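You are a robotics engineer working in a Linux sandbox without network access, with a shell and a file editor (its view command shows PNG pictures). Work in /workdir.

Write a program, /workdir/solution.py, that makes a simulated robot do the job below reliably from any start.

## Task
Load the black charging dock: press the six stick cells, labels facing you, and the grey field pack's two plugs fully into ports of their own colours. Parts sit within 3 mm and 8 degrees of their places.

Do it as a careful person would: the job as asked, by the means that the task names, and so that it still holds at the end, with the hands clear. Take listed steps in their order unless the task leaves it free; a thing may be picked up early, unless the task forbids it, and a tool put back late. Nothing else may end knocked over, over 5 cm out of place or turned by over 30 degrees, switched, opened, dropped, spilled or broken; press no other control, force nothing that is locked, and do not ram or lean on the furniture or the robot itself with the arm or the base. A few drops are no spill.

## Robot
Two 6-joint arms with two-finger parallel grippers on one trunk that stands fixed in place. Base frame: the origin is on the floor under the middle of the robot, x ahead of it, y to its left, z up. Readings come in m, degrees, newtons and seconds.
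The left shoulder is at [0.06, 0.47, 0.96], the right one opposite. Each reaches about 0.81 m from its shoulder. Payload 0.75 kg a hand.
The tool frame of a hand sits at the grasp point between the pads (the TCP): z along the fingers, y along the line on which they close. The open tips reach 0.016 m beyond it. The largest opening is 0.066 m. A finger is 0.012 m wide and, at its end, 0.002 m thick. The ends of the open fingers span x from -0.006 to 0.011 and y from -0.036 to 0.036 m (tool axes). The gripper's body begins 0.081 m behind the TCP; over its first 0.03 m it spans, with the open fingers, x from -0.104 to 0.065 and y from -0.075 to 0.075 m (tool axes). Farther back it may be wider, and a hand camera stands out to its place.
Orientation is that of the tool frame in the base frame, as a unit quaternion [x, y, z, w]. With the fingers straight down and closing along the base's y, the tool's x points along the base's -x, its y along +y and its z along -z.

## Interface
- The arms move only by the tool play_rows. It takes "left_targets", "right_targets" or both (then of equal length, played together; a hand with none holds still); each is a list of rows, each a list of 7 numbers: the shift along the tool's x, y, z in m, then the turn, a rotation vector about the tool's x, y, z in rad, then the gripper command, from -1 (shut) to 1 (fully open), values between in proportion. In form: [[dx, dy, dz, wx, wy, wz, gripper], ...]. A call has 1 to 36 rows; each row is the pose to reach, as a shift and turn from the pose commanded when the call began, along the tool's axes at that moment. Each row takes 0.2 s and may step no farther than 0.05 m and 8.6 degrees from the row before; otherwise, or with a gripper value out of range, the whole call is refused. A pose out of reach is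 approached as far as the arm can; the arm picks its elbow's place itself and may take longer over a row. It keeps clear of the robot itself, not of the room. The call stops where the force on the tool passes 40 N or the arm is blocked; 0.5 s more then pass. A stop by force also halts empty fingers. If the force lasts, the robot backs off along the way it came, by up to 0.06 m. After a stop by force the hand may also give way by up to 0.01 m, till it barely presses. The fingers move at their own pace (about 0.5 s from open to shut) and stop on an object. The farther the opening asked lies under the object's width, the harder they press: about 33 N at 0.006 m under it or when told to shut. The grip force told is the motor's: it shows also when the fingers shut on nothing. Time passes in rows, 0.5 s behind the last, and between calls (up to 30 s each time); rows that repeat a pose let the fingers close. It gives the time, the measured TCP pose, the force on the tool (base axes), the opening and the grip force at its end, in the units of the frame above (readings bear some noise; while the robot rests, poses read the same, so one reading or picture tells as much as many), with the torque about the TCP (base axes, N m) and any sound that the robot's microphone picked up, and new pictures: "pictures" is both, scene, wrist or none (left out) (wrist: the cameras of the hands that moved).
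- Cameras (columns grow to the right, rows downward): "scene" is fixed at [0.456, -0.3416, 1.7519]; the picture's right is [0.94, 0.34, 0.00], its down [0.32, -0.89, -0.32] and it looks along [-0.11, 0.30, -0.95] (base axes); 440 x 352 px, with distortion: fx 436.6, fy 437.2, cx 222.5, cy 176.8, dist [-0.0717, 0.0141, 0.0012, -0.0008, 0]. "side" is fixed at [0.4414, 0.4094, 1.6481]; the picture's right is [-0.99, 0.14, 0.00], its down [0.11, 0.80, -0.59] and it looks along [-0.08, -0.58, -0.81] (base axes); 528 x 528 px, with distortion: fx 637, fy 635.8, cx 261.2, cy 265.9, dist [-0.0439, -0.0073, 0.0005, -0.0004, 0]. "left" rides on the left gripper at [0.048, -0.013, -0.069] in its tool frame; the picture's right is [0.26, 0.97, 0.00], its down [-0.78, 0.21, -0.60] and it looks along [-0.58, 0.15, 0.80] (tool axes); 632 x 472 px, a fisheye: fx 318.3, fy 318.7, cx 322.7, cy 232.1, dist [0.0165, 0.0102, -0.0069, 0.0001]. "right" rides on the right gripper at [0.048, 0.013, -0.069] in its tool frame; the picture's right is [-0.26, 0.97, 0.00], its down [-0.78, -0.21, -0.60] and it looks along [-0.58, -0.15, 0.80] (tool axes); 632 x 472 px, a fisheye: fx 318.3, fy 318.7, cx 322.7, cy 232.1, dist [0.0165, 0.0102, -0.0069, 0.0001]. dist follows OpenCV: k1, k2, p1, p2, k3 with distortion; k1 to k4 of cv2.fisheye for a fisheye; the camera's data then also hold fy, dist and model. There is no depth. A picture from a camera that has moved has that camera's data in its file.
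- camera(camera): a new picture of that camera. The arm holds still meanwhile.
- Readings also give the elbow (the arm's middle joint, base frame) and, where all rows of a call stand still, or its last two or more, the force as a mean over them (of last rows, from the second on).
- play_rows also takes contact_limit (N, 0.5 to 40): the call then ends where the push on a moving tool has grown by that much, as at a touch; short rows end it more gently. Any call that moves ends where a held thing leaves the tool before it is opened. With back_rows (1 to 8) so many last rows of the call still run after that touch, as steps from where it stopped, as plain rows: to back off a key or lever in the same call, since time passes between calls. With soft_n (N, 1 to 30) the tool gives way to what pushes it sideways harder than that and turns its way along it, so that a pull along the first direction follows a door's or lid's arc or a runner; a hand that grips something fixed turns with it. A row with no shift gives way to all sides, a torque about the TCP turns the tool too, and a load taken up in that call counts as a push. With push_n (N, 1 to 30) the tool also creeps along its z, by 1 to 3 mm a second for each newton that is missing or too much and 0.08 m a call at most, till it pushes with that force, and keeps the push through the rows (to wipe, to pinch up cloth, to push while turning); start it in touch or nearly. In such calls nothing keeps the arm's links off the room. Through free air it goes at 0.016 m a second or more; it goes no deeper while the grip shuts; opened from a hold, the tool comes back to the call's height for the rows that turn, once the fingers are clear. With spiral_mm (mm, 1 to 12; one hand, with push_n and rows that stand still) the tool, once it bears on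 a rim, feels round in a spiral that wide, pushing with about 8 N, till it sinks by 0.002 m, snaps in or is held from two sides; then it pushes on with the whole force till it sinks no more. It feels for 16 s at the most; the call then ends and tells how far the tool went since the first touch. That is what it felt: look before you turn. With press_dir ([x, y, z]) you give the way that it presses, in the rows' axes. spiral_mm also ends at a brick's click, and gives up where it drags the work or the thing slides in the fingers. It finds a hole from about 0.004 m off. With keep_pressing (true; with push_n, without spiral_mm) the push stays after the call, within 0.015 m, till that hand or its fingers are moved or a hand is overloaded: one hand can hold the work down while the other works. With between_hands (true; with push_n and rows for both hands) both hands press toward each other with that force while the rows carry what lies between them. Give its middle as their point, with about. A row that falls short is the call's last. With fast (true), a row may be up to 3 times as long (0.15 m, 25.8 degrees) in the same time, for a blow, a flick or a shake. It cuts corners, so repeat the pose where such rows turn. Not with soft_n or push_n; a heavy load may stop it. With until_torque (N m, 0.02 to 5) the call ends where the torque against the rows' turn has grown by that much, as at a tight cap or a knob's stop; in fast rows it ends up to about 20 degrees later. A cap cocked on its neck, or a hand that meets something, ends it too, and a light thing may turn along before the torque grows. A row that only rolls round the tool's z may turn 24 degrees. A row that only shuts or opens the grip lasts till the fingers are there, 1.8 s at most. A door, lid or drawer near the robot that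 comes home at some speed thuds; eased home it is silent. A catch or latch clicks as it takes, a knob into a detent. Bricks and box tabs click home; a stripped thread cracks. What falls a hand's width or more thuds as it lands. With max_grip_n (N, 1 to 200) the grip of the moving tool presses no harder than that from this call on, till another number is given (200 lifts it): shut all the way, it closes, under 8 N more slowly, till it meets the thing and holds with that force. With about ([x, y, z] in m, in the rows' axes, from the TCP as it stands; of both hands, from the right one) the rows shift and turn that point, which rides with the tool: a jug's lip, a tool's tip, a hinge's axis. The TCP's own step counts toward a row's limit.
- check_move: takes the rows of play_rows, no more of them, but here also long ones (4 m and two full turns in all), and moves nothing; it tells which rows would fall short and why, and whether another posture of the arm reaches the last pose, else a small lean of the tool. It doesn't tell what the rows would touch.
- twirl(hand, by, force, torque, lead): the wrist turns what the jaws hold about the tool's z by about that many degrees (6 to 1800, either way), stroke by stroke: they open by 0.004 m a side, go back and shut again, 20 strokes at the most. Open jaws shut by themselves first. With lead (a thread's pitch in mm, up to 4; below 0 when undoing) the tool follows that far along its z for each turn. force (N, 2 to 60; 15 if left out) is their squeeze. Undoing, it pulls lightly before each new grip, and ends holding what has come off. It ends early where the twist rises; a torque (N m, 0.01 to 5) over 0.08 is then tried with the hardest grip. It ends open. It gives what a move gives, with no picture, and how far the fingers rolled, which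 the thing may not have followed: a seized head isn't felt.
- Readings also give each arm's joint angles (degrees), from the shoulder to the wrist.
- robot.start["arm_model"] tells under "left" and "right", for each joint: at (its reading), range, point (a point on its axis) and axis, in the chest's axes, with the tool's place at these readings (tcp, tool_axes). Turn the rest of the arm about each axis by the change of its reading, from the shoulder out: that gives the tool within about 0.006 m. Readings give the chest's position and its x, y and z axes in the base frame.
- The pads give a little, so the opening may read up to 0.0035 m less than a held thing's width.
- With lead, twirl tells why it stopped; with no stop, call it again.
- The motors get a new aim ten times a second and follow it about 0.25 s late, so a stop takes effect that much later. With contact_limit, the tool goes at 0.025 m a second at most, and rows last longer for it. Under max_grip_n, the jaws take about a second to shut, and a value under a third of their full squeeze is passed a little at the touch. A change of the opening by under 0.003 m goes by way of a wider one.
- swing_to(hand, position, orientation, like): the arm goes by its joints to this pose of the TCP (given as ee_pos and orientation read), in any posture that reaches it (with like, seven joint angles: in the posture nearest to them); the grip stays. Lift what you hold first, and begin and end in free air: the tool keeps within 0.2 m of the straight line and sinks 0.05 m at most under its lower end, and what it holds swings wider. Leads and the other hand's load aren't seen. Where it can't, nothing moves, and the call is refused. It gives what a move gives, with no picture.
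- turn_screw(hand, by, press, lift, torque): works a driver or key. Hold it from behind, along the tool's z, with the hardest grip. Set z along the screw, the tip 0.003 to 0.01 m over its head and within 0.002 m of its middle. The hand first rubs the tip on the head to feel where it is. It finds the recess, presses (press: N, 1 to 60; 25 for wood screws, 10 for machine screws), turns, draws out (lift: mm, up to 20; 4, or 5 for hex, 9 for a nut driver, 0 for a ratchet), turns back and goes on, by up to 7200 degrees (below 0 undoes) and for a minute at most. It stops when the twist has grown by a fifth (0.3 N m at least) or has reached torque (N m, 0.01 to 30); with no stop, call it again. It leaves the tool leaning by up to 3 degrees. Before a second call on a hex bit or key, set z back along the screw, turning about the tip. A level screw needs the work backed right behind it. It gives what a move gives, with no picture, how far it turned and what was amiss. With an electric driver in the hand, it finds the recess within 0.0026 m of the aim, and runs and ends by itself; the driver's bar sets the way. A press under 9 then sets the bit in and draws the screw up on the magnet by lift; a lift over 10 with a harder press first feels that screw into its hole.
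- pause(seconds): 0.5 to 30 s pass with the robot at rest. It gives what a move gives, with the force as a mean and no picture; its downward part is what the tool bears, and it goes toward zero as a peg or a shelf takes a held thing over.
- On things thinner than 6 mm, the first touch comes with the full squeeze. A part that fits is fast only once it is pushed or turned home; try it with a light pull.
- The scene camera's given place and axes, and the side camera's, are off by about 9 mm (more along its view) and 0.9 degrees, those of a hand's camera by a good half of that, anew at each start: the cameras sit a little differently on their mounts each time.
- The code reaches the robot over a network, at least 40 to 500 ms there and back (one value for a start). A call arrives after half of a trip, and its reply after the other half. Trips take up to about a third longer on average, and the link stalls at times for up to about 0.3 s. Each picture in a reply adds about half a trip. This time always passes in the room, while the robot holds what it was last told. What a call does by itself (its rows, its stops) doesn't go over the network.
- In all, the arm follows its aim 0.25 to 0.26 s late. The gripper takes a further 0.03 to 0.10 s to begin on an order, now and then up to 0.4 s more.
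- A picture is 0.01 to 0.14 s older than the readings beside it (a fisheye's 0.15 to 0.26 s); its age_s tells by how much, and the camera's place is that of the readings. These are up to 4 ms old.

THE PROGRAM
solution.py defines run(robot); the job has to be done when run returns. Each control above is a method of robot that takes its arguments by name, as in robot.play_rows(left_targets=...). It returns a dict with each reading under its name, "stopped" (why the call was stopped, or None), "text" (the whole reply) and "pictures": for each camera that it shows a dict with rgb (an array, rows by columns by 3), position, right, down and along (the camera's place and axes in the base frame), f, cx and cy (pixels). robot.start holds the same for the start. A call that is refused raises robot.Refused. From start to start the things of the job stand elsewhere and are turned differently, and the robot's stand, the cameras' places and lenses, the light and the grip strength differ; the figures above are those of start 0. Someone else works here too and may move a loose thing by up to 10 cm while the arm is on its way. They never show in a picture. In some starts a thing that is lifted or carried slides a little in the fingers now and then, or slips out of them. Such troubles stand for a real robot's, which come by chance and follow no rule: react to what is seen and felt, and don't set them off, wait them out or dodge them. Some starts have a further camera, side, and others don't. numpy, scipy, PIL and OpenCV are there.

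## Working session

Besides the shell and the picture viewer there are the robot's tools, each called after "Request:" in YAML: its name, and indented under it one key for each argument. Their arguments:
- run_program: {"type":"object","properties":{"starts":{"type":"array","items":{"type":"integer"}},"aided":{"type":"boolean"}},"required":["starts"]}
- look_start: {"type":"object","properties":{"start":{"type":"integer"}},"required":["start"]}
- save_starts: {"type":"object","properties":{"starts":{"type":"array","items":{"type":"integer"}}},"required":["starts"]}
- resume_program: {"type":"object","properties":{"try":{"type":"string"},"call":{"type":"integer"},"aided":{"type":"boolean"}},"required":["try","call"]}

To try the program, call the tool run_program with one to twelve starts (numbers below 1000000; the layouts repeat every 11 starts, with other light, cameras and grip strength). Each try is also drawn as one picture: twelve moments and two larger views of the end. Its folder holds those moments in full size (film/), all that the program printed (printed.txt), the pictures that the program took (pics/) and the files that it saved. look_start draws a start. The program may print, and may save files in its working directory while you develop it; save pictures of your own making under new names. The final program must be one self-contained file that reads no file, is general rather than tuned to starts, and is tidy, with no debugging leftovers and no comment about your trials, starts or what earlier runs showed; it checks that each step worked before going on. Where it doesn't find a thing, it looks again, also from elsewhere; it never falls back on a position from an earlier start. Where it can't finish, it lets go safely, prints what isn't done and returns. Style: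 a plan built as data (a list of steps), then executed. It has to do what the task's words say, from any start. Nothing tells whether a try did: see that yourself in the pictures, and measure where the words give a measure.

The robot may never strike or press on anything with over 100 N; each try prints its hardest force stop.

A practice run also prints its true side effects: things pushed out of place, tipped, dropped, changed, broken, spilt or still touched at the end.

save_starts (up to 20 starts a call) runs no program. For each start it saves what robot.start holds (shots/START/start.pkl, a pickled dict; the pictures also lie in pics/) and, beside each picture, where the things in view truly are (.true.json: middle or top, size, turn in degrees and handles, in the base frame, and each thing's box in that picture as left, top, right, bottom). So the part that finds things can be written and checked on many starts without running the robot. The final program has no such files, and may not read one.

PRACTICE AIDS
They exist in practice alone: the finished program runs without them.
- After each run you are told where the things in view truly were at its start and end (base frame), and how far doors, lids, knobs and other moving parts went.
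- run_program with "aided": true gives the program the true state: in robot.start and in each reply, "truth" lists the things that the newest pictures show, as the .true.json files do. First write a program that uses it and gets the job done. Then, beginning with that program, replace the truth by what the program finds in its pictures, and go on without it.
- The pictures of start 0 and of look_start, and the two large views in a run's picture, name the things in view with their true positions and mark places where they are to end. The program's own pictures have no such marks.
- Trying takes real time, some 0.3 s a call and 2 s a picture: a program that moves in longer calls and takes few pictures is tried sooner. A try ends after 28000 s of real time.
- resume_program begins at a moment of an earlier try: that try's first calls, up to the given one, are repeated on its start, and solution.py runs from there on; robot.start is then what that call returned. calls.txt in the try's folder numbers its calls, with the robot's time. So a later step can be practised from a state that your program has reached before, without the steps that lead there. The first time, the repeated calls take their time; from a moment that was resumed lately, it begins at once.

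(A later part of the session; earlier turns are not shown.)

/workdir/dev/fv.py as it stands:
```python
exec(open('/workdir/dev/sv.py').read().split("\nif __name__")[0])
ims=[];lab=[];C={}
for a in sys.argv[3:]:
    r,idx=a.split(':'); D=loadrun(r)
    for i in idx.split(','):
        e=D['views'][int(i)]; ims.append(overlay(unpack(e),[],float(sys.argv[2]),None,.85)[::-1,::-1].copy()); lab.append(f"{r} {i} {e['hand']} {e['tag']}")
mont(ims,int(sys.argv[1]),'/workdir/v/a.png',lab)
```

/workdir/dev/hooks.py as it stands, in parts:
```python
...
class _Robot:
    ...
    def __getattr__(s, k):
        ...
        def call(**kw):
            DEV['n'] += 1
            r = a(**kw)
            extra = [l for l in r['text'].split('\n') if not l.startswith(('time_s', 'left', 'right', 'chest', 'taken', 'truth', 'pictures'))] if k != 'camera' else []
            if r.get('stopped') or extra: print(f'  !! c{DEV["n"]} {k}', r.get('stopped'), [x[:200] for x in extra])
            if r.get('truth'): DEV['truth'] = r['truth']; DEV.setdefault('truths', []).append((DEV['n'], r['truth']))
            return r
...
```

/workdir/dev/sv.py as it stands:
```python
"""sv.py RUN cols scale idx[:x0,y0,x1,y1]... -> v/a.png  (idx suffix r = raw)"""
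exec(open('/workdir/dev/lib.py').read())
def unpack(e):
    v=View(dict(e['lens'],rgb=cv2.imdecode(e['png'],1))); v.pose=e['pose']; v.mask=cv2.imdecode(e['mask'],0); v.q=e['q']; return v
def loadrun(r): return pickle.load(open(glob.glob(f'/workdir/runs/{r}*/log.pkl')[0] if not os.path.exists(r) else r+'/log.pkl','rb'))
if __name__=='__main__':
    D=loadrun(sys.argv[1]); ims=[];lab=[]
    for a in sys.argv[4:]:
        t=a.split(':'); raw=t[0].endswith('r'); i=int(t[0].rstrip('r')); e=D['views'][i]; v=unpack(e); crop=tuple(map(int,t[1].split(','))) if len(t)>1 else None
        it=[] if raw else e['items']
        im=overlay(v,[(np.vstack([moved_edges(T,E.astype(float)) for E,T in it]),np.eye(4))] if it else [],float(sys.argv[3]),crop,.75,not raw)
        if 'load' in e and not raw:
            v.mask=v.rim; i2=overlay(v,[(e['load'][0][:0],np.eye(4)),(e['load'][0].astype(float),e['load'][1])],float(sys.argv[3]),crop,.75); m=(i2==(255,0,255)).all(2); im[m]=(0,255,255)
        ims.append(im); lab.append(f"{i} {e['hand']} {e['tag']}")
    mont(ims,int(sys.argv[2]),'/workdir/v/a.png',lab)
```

View /workdir/v/b.png

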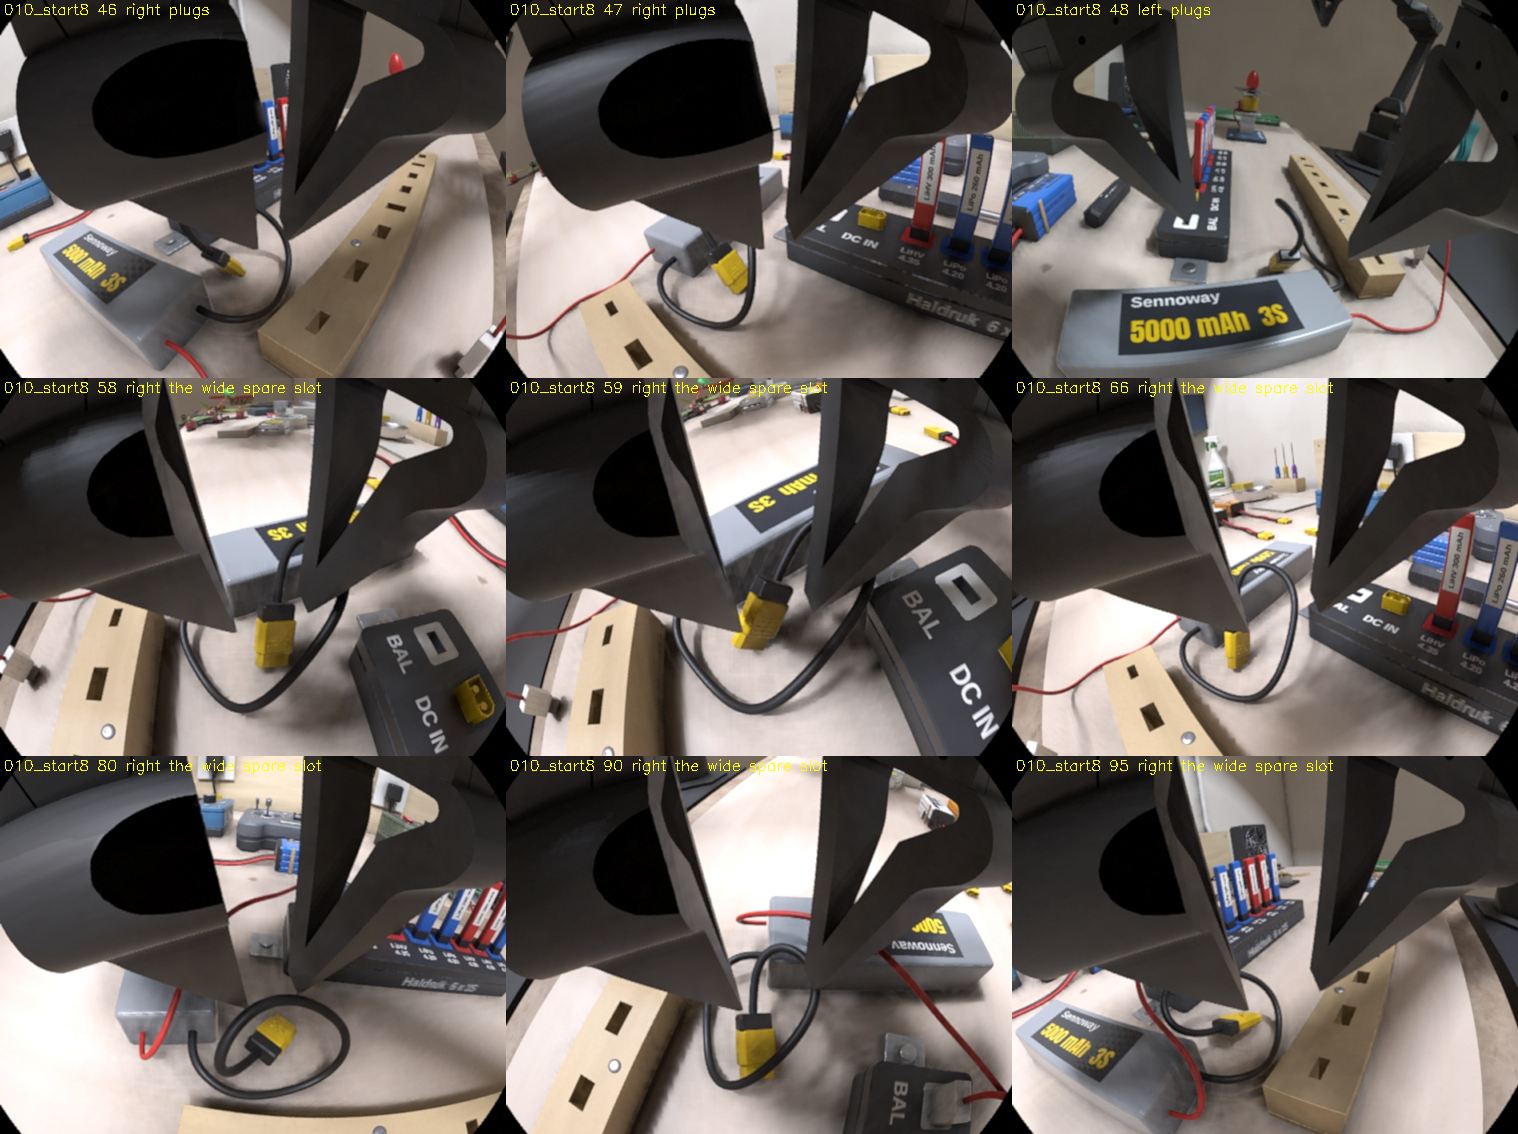

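```bash
cd /workdir && cut -c1-190 runs/010_start2/dev.txt | sed -n '/checkpoint/,$p' | grep -v "pack 0\|axes \[" | head -190
```

```text
checkpoint at call 406
  [v64 c410] left lock True 112/113 [-0.16  0.02 -0.  ][0.1  0.53 0.36]
  [v65 c412] left lock True 87/89 [-0.14  0.09  0.02][0.27 0.36 0.11]
  [v66 c415] left lock True 178/185 [-0.03 -0.06  0.12][-0.04  0.56  0.07]
  [v67 c418] left lock True 104/108 [-0.16 -0.1  -0.08][-0.06  0.69 -0.  ]
    fit [0.82, 0.81, 0.82, 0.81, 0.63]
    seek yellow plug 0.83 [-265.52  170.89  -13.43]
  [v68 c420] left lock True 61/68 [-0.12 -0.09 -0.02][-0.45  0.53  0.48]
  [v69 c423] left lock True 51/57 [-0.03 -0.08 -0.1 ][-0.3   0.57 -0.23]
  [v70 c426] left lock True 20/20 [-0.03 -0.05 -0.03][-0.13  0.01  0.19]
    fit [0.64, 0.65, 0.59, 0.42, 0.62]
    study yellow plug 0.67 0.08
  [v71 c429] left lock True 110/113 [-0.11  0.03  0.01][0.03 0.31 0.39]
  [v72 c431] left lock True 82/86 [-0.09  0.04  0.  ][ 0.08  0.21 -0.04]
  [v73 c434] left lock True 175/184 [ 0.02 -0.06  0.16][ 0.2   0.55 -0.11]
  [v74 c437] left lock True 104/108 [-0.14 -0.03 -0.08][0.04 0.61 0.06]
    fit [0.62, 0.5, 0.54, 0.35, 0.37]
    seek white plug 0.62 [-94.58 244.53   1.56]
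  [v75 c439] left lock True 111/128 [ 0.03 -0.08  0.02][-0.49 -0.5   0.26]
  [v76 c442] left lock True 58/70 [-0.   -0.01  0.06][ 0.12 -0.02  0.26]
  [v77 c445] left lock True 47/65 [-0.21  0.02  0.02][ 0.1  -0.66  0.67]
    fit [0.3, 0.26, 0.26, 0.24, 0.28]
    study white plug 0.3 0.0
  [v78 c447] left lock True 50/51 [-0.17 -0.04 -0.05][ 0.33  0.68 -0.3 ]
  [v79 c449] left lock True 62/67 [-0.13  0.01  0.02][0.15 0.28 0.33]
  [v80 c452] left lock True 194/197 [0.07 0.08 0.03][ 0.05  0.95 -0.29]
  [v81 c455] left lock True 80/92 [-0.08 -0.03 -0.02][-0.03  0.44  0.08]
    fit [0.58, 0.61, 0.44, 0.34, 0.32]
    seek white plug 0.65 [-91.38 242.5   -2.73]
  [v82 c457] left lock True 112/127 [-0.01 -0.13 -0.01][-0.39 -0.18  0.04]
  [v83 c460] left lock True 37/46 [-0.01 -0.03  0.13][ 0.17  0.22 -0.01]
  [v84 c463] left lock True 60/76 [-0.19 -0.07  0.1 ][ 0.18 -0.75  0.62]
    fit [0.46, 0.32, 0.33, 0.31, 0.29]
    study white plug 0.44 0.0
  [v85 c465] left lock True 169/204 [-0.08  0.01  0.  ][0.13 0.22 0.49]
  [v86 c467] left lock True 97/103 [-0.    0.03 -0.04][ 0.12 -0.19  0.34]
  [v87 c470] left lock True 122/136 [-0.01 -0.02  0.07][-0.06 -0.17  0.25]
  [v88 c473] left lock True 226/229 [-0.11 -0.1  -0.01][ 0.13  0.6  -0.25]
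    fit [0.51, 0.44, 0.46, -0.0, 0.47]
    seek white plug 0.49 [-86.92 247.04  -3.45]
  [v89 c475] left lock True 108/135 [ 0.06 -0.08  0.07][-0.08 -0.29  0.07]
  [v90 c478] left lock True 68/76 [ 0.01  0.01 -0.09][-0.14 -0.33  0.23]
  [v91 c481] left lock True 61/79 [-0.12 -0.11  0.08][ 0.22 -0.67  0.35]
    fit [0.43, 0.63, 0.44, 0.45, 0.41]
    study white plug 0.63 0.02
plan 4 6.56
MOVE white plug left side 0 tilt 25 10.0 the white port 0
MOVE yellow plug left side 270 tilt 45 15.0 the yellow port 0
==  white plug the white port call 481
  [v92 c483] left lock True 80/103 [-0.05  0.    0.02][-0.39 -0.3   0.23]
    confirm 0.6 [ 0.11  0.    0.06  0.84  3.41 -0.13]
  [v93 c485] left lock True 71/95 [-0.   -0.17 -0.03][-0.23  0.08 -0.  ]
    confirm 0.42 [ 0.04 -0.    0.05  0.97  3.32  0.32]
    grasp error [-0.16  2.39 -2.69]
    width 2.5
Setback: the fingers missed the white plug.
  [v94 c494] left lock True 134/160 [-0.11  0.08 -0.02][0.15 0.19 0.31]
  [v95 c496] left lock True 159/168 [-0.07  0.09 -0.07][ 0.14 -0.19  0.19]
  [v96 c499] left lock True 138/143 [ 0.01 -0.09  0.05][ 0.16  0.27 -0.13]
  [v97 c502] left lock True 119/123 [-0.07 -0.06 -0.1 ][-0.1   0.41 -0.07]
    fit [0.65, 0.57]
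    seek white plug 0.66 [-87.78 264.27   1.52]
  [v98 c504] left lock True 103/117 [ 0.02 -0.02  0.06][ 0.15  0.15 -0.24]
  [v99 c507] left lock True 72/93 [ 0.05 -0.11  0.07][-0.17 -0.12  0.06]
  [v100 c510] left lock True 135/155 [ 0.04 -0.11 -0.18][-0.46 -0.63 -0.03]
    fit [0.66, 0.66]
    study white plug 0.66 0.0
plan 2 3.07
MOVE yellow plug left side 270 tilt 45 15.0 the yellow port 0
==  yellow plug the yellow port call 510
  [v101 c513] left lock False 0/0 [ 0.  0. -0.][-0.  0. -0.]
    confirm 0.09 [ 0.   -0.02  0.02 -2.79 -0.17 -0.  ]
Setback: the yellow plug is not where it was.
  [v102 c515] left lock True 81/82 [-0.11  0.   -0.07][0.01 0.38 0.08]
  [v103 c517] left lock True 107/112 [-0.2  0.  -0.1][-0.12  0.46  0.24]
  [v104 c520] left lock True 170/172 [ 0.02  0.05 -0.02][ 0.21  0.46 -0.21]
  [v105 c523] left lock True 92/113 [-0.04 -0.09 -0.06][-0.16  0.34 -0.06]
    fit [0.79, 0.86, 0.78, 0.83, 0.86]
    seek yellow plug 0.86 [-249.89  190.32  -16.88]
  [v106 c525] left lock True 34/35 [-0.02 -0.03 -0.04][-0.03  0.32 -0.21]
  [v107 c528] left lock True 66/73 [-0.05 -0.03 -0.02][-0.2   0.41  0.45]
  [v108 c533] right lock True 38/51 [0.23 0.06 0.14][ 0.56 -0.07 -0.85]
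    fit [0.66, 0.68, 0.68, 0.7, 0.64]
    study yellow plug 0.77 0.15
plan 4 3.86
MOVE yellow plug left side 180 tilt 25 10.0 the wide spare slot 0
MOVE yellow plug left side 0 tilt 55 10.0 the yellow port 0
==  yellow plug the wide spare slot call 533
  [v109 c537] left lock True 20/21 [0.01 0.02 0.01][ 0.07  0.01 -0.01]
    confirm 0.79 [-0.   -0.01 -0.01  0.36 -0.22  0.19]
  [v110 c539] left lock False 8/10 [ 0.05  0.01 -0.01][-0.06 -0.17  0.11]
    confirm 0.82 [-0.    0.    0.05 -0.16  0.15  0.28]
    grasp error [-0.09 -1.28  0.64]
    width 14.6
  [v111 c546] left lock False 7/9 [0.02 0.06 0.03][ 0.12 -0.07  0.4 ] load [41]/[47] [1.05 1.45 0.42][-0.13 -1.82  0.13] at [-252.34  187.3    14.4 ]
  [v112 c549] left lock True 67/82 [-0.03 -0.03 -0.04][-0.15  0.07  0.06] load [37]/[47] [ 0.23 -1.44  0.33][-0.14  0.03  0.36] at [-135.94  181.     42.1 ]
  [v113 c551] left lock True 56/68 [-0.06 -0.06 -0.07][ 0.11 -0.54  0.67] load [28]/[47] [-0.    0.39  0.06][ 0.26 -0.09 -0.42] at [-135.32  179.66   25.61]
    enter [0.01 0.45 4.29] 7.5 [ 0.04  0.09  0.16  0.12 -0.36  0.11]
    press [0.01 0.55 1.62] [-0.03  0.2  -0.03  0.33 -0.23  0.18]
    press [0.13 0.36 1.53] [ 0.16 -0.11 -0.09 -0.04 -0.13  0.2 ]
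    press [0.12 0.31 1.42] [ 0.23 -0.48 -0.11 -0.15 -0.07  0.17]
    press [0.17 0.31 1.43] [ 0.31 -0.7  -0.32 -0.28  0.19  0.18]
    press [0.17 0.21 1.43] [ 0.36 -0.99 -0.49 -0.38  0.4   0.17]
    press [0.27 0.22 1.33] [ 0.43 -1.28 -0.65 -0.48  0.57  0.07]
    press [0.37 0.02 1.13] [ 0.49 -1.52 -0.87 -0.58  0.76  0.01]
    press [0.37 0.02 1.13] [ 0.55 -1.82 -1.06 -0.68  0.97 -0.04]
    press [ 0.36 -0.03  1.03] [ 0.65 -2.19 -1.11 -0.87  1.02 -0.13]
  !! c566 play_rows stopped in row 1 (left hand): the force on the tool passed its limit at 40 N (the readings are from after the stop); the commanded pose is now the measured one ['stops so
    press [ 0.06 -0.02  1.43] [0.   1.3  0.4  0.25 0.05 0.  ]
  !! c567 play_rows None ['stops so far: 1, the hardest at 40 N']
    press [ 0.27 -0.13  1.33] [ 0.07  1.05  0.22  0.11  0.21 -0.07]
  !! c568 play_rows None ['stops so far: 1, the hardest at 40 N']
    press [ 0.27 -0.13  1.33] [ 0.14  0.75  0.08 -0.02  0.35 -0.15]
  !! c569 play_rows None ['stops so far: 1, the hardest at 40 N']
    press [ 0.32 -0.28  1.22] [ 0.21  0.35  0.1  -0.17  0.28 -0.18]
  !! c570 play_rows None ['stops so far: 1, the hardest at 40 N']
    press [ 0.32 -0.28  1.22] [ 0.28  0.05  0.03 -0.31  0.35 -0.24]
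  !! c571 play_rows None ['stops so far: 1, the hardest at 40 N']
    press [ 0.37 -0.27  1.21] [ 0.32 -0.31  0.02 -0.38  0.31 -0.31]
  !! c572 play_rows None ['stops so far: 1, the hardest at 40 N']
    press [ 0.37 -0.27  1.21] [ 0.37 -0.61 -0.02 -0.49  0.34 -0.38]
  !! c573 play_rows None ['stops so far: 1, the hardest at 40 N']
    press [ 0.37 -0.38  1.12] [ 0.42 -0.88 -0.11 -0.59  0.38 -0.35]
  !! c574 play_rows None ['stops so far: 1, the hardest at 40 N']
    press [ 0.34 -0.34  1.11] [ 0.39 -1.2  -0.19 -0.53  0.41 -0.37]
  !! c575 play_rows None ['stops so far: 1, the hardest at 40 N']
    press [ 0.39 -0.43  1.11] [ 0.37 -1.55 -0.21 -0.51  0.35 -0.42]
  !! c576 play_rows None ['stops so far: 1, the hardest at 40 N']
    press [ 0.39 -0.44  1.11] [ 0.37 -1.83 -0.28 -0.5   0.38 -0.36]
  !! c577 play_rows None ['stops so far: 1, the hardest at 40 N']
    press [ 0.39 -0.45  1.11] [ 0.36 -2.12 -0.37 -0.5   0.41 -0.25]
  !! c578 play_rows None ['stops so far: 1, the hardest at 40 N']
    press [ 0.39 -0.55  1.11] [ 0.36 -2.4  -0.46 -0.5   0.44 -0.21]
  !! c579 play_rows None ['stops so far: 1, the hardest at 40 N']
    press [ 0.39 -0.61  1.01] [ 0.38 -2.75 -0.43 -0.58  0.34 -0.1 ]
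  !! c580 play_rows None ['stops so far: 1, the hardest at 40 N']
    press [ 0.34 -0.61  1.01] [ 0.42 -2.99 -0.55 -0.68  0.42 -0.02]
  !! c581 play_rows None ['stops so far: 1, the hardest at 40 N']
    press [ 0.44 -0.55  1.01] [ 0.42 -3.23 -0.72 -0.68  0.54 -0.11]
  !! c582 play_rows None ['stops so far: 1, the hardest at 40 N']
    press [ 0.44 -0.54  0.91] [ 0.44 -3.54 -0.8  -0.73  0.56 -0.2 ]
  !! c583 play_rows None ['stops so far: 1, the hardest at 40 N']
  !! c584 play_rows None ['stops so far: 1, the hardest at 40 N']
  !! c585 play_rows None ['stops so far: 1, the hardest at 40 N']
  !! c586 play_rows None ['stops so far: 1, the hardest at 40 N']
  !! c587 play_rows None ['stops so far: 1, the hardest at 40 N']
  [v114 c588] left lock True 63/73 [ 0.01 -0.05 -0.02][-0.07  0.02  0.02]
    seated yellow plug the wide spare slot False 0.49 [-0.01 -0.1   4.56] 4.2
Setback: the yellow plug does not sit in the wide spare slot.
  !! c589 play_rows None ['stops so far: 1, the hardest at 40 N']
  !! c590 swing_to None ['stops so far: 1, the hardest at 40 N']
  !! c591 play_rows None ['stops so far: 1, the hardest at 40 N']
  !! c592 play_rows None ['stops so far: 1, the hardest at 40 N']
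  [v115 c593] left lock True 103/114 [-0.04 -0.03 -0.06][-0.08  0.28  0.03]
  !! c594 play_rows None ['stops so far: 1, the hardest at 40 N']
  [v116 c595] left lock True 117/125 [-0.02  0.07 -0.06][ 0.13 -0.08  0.06]
  !! c596 play_rows None ['stops so far: 1, the hardest at 40 N']
  !! c597 play_rows None ['stops so far: 1, the hardest at 40 N']
  [v117 c598] left lock True 198/209 [-0.01  0.06  0.15][0.12 0.3  0.15]
  !! c599 play_rows None ['stops so far: 1, the hardest at 40 N']
  !! c600 play_rows None ['stops so far: 1, the hardest at 40 N']
  [v118 c601] left lock True 152/164 [-0.04 -0.18 -0.03][-0.13  0.62 -0.43]
    fit [0.66, 0.64, 0.6, 0.54, 0.63]
    seek yellow plug 0.65 [-134.71  182.7    17.09]
  !! c602 play_rows None ['stops so far: 1, the hardest at 40 N']
  [v119 c603] left lock True 96/103 [ 0.02 -0.03  0.02][-0.11 -0.01  0.16]
  !! c604 play_rows None ['stops so far: 1, the hardest at 40 N']
  !! c605 play_rows None ['stops so far: 1, the hardest at 40 N']
  [v120 c606] left lock True 144/149 [0.07 0.01 0.16][ 0.31  0.18 -0.2 ]
  !! c607 play_rows None ['stops so far: 1, the hardest at 40 N']
  !! c608 play_rows None ['stops so far: 1, the hardest at 40 N']
  [v121 c609] left lock True 170/176 [-0.03 -0.04 -0.01][ 0.04 -0.51  0.55]
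    fit [0.74, 0.74, 0.7, 0.71, 0.71]
    study yellow plug 0.71 0.05
  !! c610 play_rows None ['stops so far: 1, the hardest at 40 N']
  [v122 c611] left lock True 108/117 [-0.05  0.01  0.02][-0.01 -0.13  0.12]
  !! c612 play_rows None ['stops so far: 1, the hardest at 40 N']
  [v123 c613] left lock True 118/126 [ 0.05 -0.05  0.05][ 0.21  0.38 -0.2 ]
    fit [0.7, 0.7, 0.71, 0.7, 0.71]
    study yellow plug 0.69 0.02
plan 2 1.57
MOVE yellow plug left side 0 tilt 50 10.0 the yellow port 0
==  yellow plug the yellow port call 613
  !! c614 play_rows None ['stops so far: 1, the hardest at 40 N']
  [v124 c615] left lock False 54/107 [-0.   -0.08 -0.08][-0.4  -0.1   0.11]
    confirm 0.78 [ 0.   -0.03 -0.03  0.3   0.44  0.22]
  !! c616 play_rows None ['stops so far: 1, the hardest at 40 N']
  [v125 c617] left lock False 56/105 [ 0.09  0.01 -0.17][-0.38  0.19 -0.39]
    confirm 0.78 [ 0.   -0.03  0.01  1.   -0.05 -0.11]
  !! c618 play_rows None ['stops so far: 1, the hardest at 40 N']
```

```bash
cd /workdir && sed -i "s/'truth', 'pictures'))\]/'truth', 'pictures', 'stops so far'))]/" dev/hooks.py; cut -c1-170 runs/010_start2/dev.txt | sed -n '/call 613/,$p' | grep -v "pack 0\|axes \[\|None \['stops so" | head -90; python3 dev/fv.py 3 0.8 010_start2:75,76,77,92,93,101,110,113,114
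```

```text
==  yellow plug the yellow port call 613
  [v124 c615] left lock False 54/107 [-0.   -0.08 -0.08][-0.4  -0.1   0.11]
    confirm 0.78 [ 0.   -0.03 -0.03  0.3   0.44  0.22]
  [v125 c617] left lock False 56/105 [ 0.09  0.01 -0.17][-0.38  0.19 -0.39]
    confirm 0.78 [ 0.   -0.03  0.01  1.   -0.05 -0.11]
    grasp error [2.39 1.95 0.62]
    width 14.6
  [v126 c624] left lock True 82/113 [-0.05 -0.16  0.02][ 0.07 -0.45  0.01] load [37]/[45] [-1.8  -1.58 -0.83][ 2.4   0.49 -3.18] at [-137.76  184.54   48.5 ]
  [v127 c626] left lock True 99/116 [ 0.02 -0.11  0.06][-0.19 -0.47 -0.48] load [40]/[44] [-0.67 -0.22 -0.85][ 0.01 -0.14  0.12] at [ -2.02 149.53  49.33]
  [v128 c628] left lock True 81/112 [ 0.07  0.04 -0.11][-0.04 -0.5  -0.13] load [39]/[44] [-0.12 -0.44  0.25][-0.34  0.08  0.31] at [ -0.41 148.4   34.8 ]
    enter [1.01 0.53 8.12] 7.5 [-0.17 -0.38  0.19  0.15  0.05 -0.3 ]
    press [1.25 0.55 7.93] [-0.21 -0.67  0.33  0.85  0.02 -0.85]
    press [1.37 0.67 7.83] [-0.22 -1.02  0.54  1.5  -0.14 -0.85]
  [v129 c637] left lock True 84/112 [-0.04 -0.07 -0.07][-0.29 -0.1   0.11] load [36]/[44] [-0.04 -0.16  0.31][-0.11  0.02  0.17] at [  1.15 149.42  34.06]
    enter [-0.44 -1.65  8.16] 7.5 [-0.22 -0.23  0.39 -0.11 -0.11 -0.04]
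    press [-0.3  -1.83  8.07] [-0.29 -0.5   0.36  0.1  -0.16 -0.5 ]
    press [-0.19 -1.81  7.97] [-0.38 -0.71  0.17  0.15 -0.02 -0.35]
    press [ 0.17 -1.62  8.07] [-0.43 -1.03  0.14  0.46 -0.07 -0.23]
  [v130 c647] left lock True 94/118 [-0.06 -0.07  0.12][ 0.13 -0.37  0.07] load [42]/[44] [-0.68  1.26 -0.34][ 0.34  0.03 -0.49] at [ -0.98 149.72  36.81]
    enter [ 2.05 -1.45  7.97] 7.5 [-0.02 -0.34  0.24  0.52 -0.22 -0.46]
    press [ 2.15 -1.37  7.67] [ 0.05 -0.6  -0.24  0.09 -0.06  0.45]
    press [ 3.05 -1.58  7.8 ] [ 0.06 -0.81 -0.62  0.47  0.08  0.17]
  [v131 c656] left lock True 82/110 [-0.   -0.01 -0.06][-0.14  0.1  -0.19] load [42]/[45] [-0.43  0.74 -0.05][-0.01 -0.06 -0.03] at [  0.83 150.14  34.93]
    enter [-1.16 -0.82  7.91] 7.5 [-0.08 -0.39  0.29  0.03 -0.04 -0.15]
    press [-1.09 -0.86  7.72] [-0.1  -0.63  0.04 -0.49  0.14  0.16]
    press [-0.81 -0.57  7.07] [-0.31 -0.86  0.27  0.53  0.25 -0.48]
  [v132 c665] left lock True 84/106 [ 0.01 -0.02  0.03][ 0.09 -0.41 -0.04] load [31]/[45] [-0.07  0.38  0.37][-0.16  0.02  0.03] at [ -1.23 150.12  33.56]
    enter [ 2.48 -0.23  8.13] 7.5 [-0.13 -0.37  0.49  0.4   0.11 -0.34]
    press [ 2.78 -0.26  8.04] [-0.09 -0.59  0.38  0.86  0.08 -0.28]
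    press [ 2.83 -0.47  7.93] [-0.01 -0.9   0.34  1.2  -0.1  -0.64]
  [v133 c674] left lock True 89/108 [-0.01 -0.05  0.03][-0.1  -0.05 -0.3 ] load [32]/[45] [0.09 0.16 0.2 ][-0.16  0.03  0.26] at [  0.03 151.15  33.83]
    enter [-1.18 -0.54  7.94] 7.5 [-0.11 -0.46  0.55  0.62 -0.28 -0.5 ]
    press [-1.21 -0.34  7.75] [-0.16 -0.69  0.68  0.72 -0.32 -0.66]
    press [-1.   -0.06  7.25] [-0.17 -0.87  0.68  0.62 -0.29 -0.28]
  [v134 c683] left lock True 94/118 [-0.04 -0.04  0.02][-0.03 -0.15  0.01] load [40]/[44] [-0.35  1.65 -0.6 ][ 0.36 -0.01 -0.18] at [ -0.84 148.7   38.7 ]
    enter [1.92 0.42 8.18] 7.5 [-0.12 -0.57  0.67  0.98  0.02 -0.81]
    press [2.07 0.44 7.97] [ 0.05 -0.86  0.21  0.14  0.15  0.09]
  [v135 c691] left lock True 77/106 [ 0.01 -0.05 -0.02][-0.06 -0.25 -0.01] load [35]/[45] [ 0.08 -1.05  0.43][-0.48  0.05  0.37] at [ -0.89 149.68  33.01]
    enter [ 2.67 -0.65  8.24] 7.5 [-0.05 -0.4   0.54  0.26 -0.1  -0.15]
    press [ 2.89 -0.83  8.11] [-0.07 -0.64  0.58  1.22 -0.22 -0.49]
    press [ 2.97 -0.8   8.05] [-0.04 -0.79  0.11  1.02  0.08 -0.23]
    press [ 3.19 -0.91  7.94] [ 0.03 -1.12  0.06  1.58 -0.1  -0.44]
  [v136 c701] left lock True 79/109 [ 0.02 -0.02 -0.11][-0.29 -0.03 -0.1 ] load [38]/[45] [ 0.16 -0.12  0.12][-0.1   0.01  0.1 ] at [ -1.4  148.55  34.12]
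    enter [-0.89  0.19  8.02] 7.5 [ 0.1  -0.39  0.27  0.38 -0.02  0.06]
    press [-0.69  0.08  7.82] [ 0.11 -0.64  0.33  0.34 -0.12  0.02]
    press [-0.59  0.08  7.42] [ 0.13 -0.89  0.42  0.33 -0.24 -0.06]
Setback: the yellow plug found no way into the yellow port.
  [v137 c715] left lock True 147/182 [-0.03  0.03  0.08][ 0.11 -0.05  0.25]
  [v138 c718] left lock True 164/182 [-0.11  0.06 -0.06][0.04 0.01 0.15]
  [v139 c722] right lock True 179/196 [-0.17  0.04  0.01][0.14 0.24 0.38]
  [v140 c726] left lock True 181/190 [-0.02 -0.03 -0.05][-0.06  0.18 -0.07]
    fit [0.92, 0.91, 0.92, 0.9, 0.9]
    seek yellow plug 0.92 [-62.28 134.84   3.32]
  [v141 c728] left lock True 113/126 [ 0.03  0.01 -0.09][-0.25 -0.13 -0.31]
  [v142 c731] left lock True 120/131 [0.09 0.   0.09][ 0.07 -0.07 -0.07]
  [v143 c734] left lock True 148/176 [ 0.07 -0.09  0.01][-0.12 -0.3   0.5 ]
    fit [0.86, 0.86, 0.86, 0.85, 0.86]
    study yellow plug 0.86 0.16
plan 3 7.5
MOVE yellow plug left side 180 tilt 65 15.0 the wide spare slot 180
MOVE yellow plug left side 270 tilt 20 10.0 the yellow port 0
==  yellow plug the wide spare slot call 734
  [v144 c736] left lock True 99/111 [-0.09 -0.17 -0.02][-0.27  0.39  0.82]
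    confirm 0.81 [-0.01 -0.02 -0.01  1.44 -0.18 -0.07]
  [v145 c738] left lock True 77/89 [ 0.03 -0.04 -0.01][-0.04 -0.02  0.24]
    confirm 0.81 [ 0.01 -0.   -0.01  0.22  0.19 -0.1 ]
    grasp error [-1.2  -0.31  1.88]
    width 14.6
  [v146 c745] left lock True 89/103 [-0.09  0.05  0.01][ 0.11 -0.02  0.61] load [44]/[50] [ 0.51 -1.02 -1.61][-0.16 -0.48  0.44] at [-63.1  136.31  30.05]
  [v147 c748] left lock True 94/109 [-0.11 -0.07 -0.06][ 0.08 -0.45  0.04] load [48]/[55] [-0.62 -1.97  1.56][-0.53  0.12  0.93] at [-134.25  182.74   42.85]
  [v148 c750] left lock False 59/106 [ 0.03 -0.1   0.06][-0.04 -0.18  0.21] load [33]/[55] [-0.06  0.27 -0.01][ 0.43 -0.02 -0.48] at [-136.45  181.8    24.84]
    enter [ 0.07 -0.67  4.41] 7.5 [ 0.    0.06  0.29 -0.08 -0.35 -0.06]
    press [-0.03 -0.68  2.72] [ 0.06 -0.01  0.3  -0.13 -0.44 -0.34]
    press [ 0.04 -0.56  2.14] [ 0.07 -0.2   0.27 -0.22 -0.46 -0.07]
    press [-0.01 -0.59  0.87] [ 0.05 -0.21  0.15 -0.33 -0.31 -0.09]
  [v149 c764] left lock True 76/113 [ 0.03 -0.05 -0.04][-0.34 -0.05  0.52]
    seated yellow plug the wide spare slot False 0.68 [-0.01 -0.35  1.49] 2.2
==  yellow plug the yellow port call 764
  [v150 c766] left lock True 60/68 [0.06 0.07 0.03][-0.05  0.12 -0.18]
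    confirm 0.24 [ 0.    0.02  0.1  -2.2  -0.4   0.02]
Setback: the yellow plug is not where it was.
  [v151 c768] left lock True 95/108 [-0.04 -0.02 -0.06][-0.05  0.29 -0.03]
  [v152 c770] left lock True 115/123 [-0.03  0.01  0.02][ 0.12 -0.01  0.  ]
  [v153 c773] left lock True 202/214 [0.03 0.12 0.08][-0.02  0.29  0.11]
  [v154 c776] left lock True 142/161 [-0.06 -0.12 -0.05][-0.08  0.57 -0.37]
    fit [0.66, 0.73, 0.69, 0.71, 0.72]
    seek yellow plug 0.73 [-134.96  182.99   24.85]
  [v155 c778] left lock True 106/123 [-0.02 -0.05 -0.02][-0.23  0.57 -0.19]
  [v156 c781] left lock True 140/148 [0.06 0.02 0.02][-0.04  0.1  -0.04]
  [v157 c784] left lock True 141/152 [-0.02 -0.04 -0.09][ 0.04 -0.63  0.47]
```

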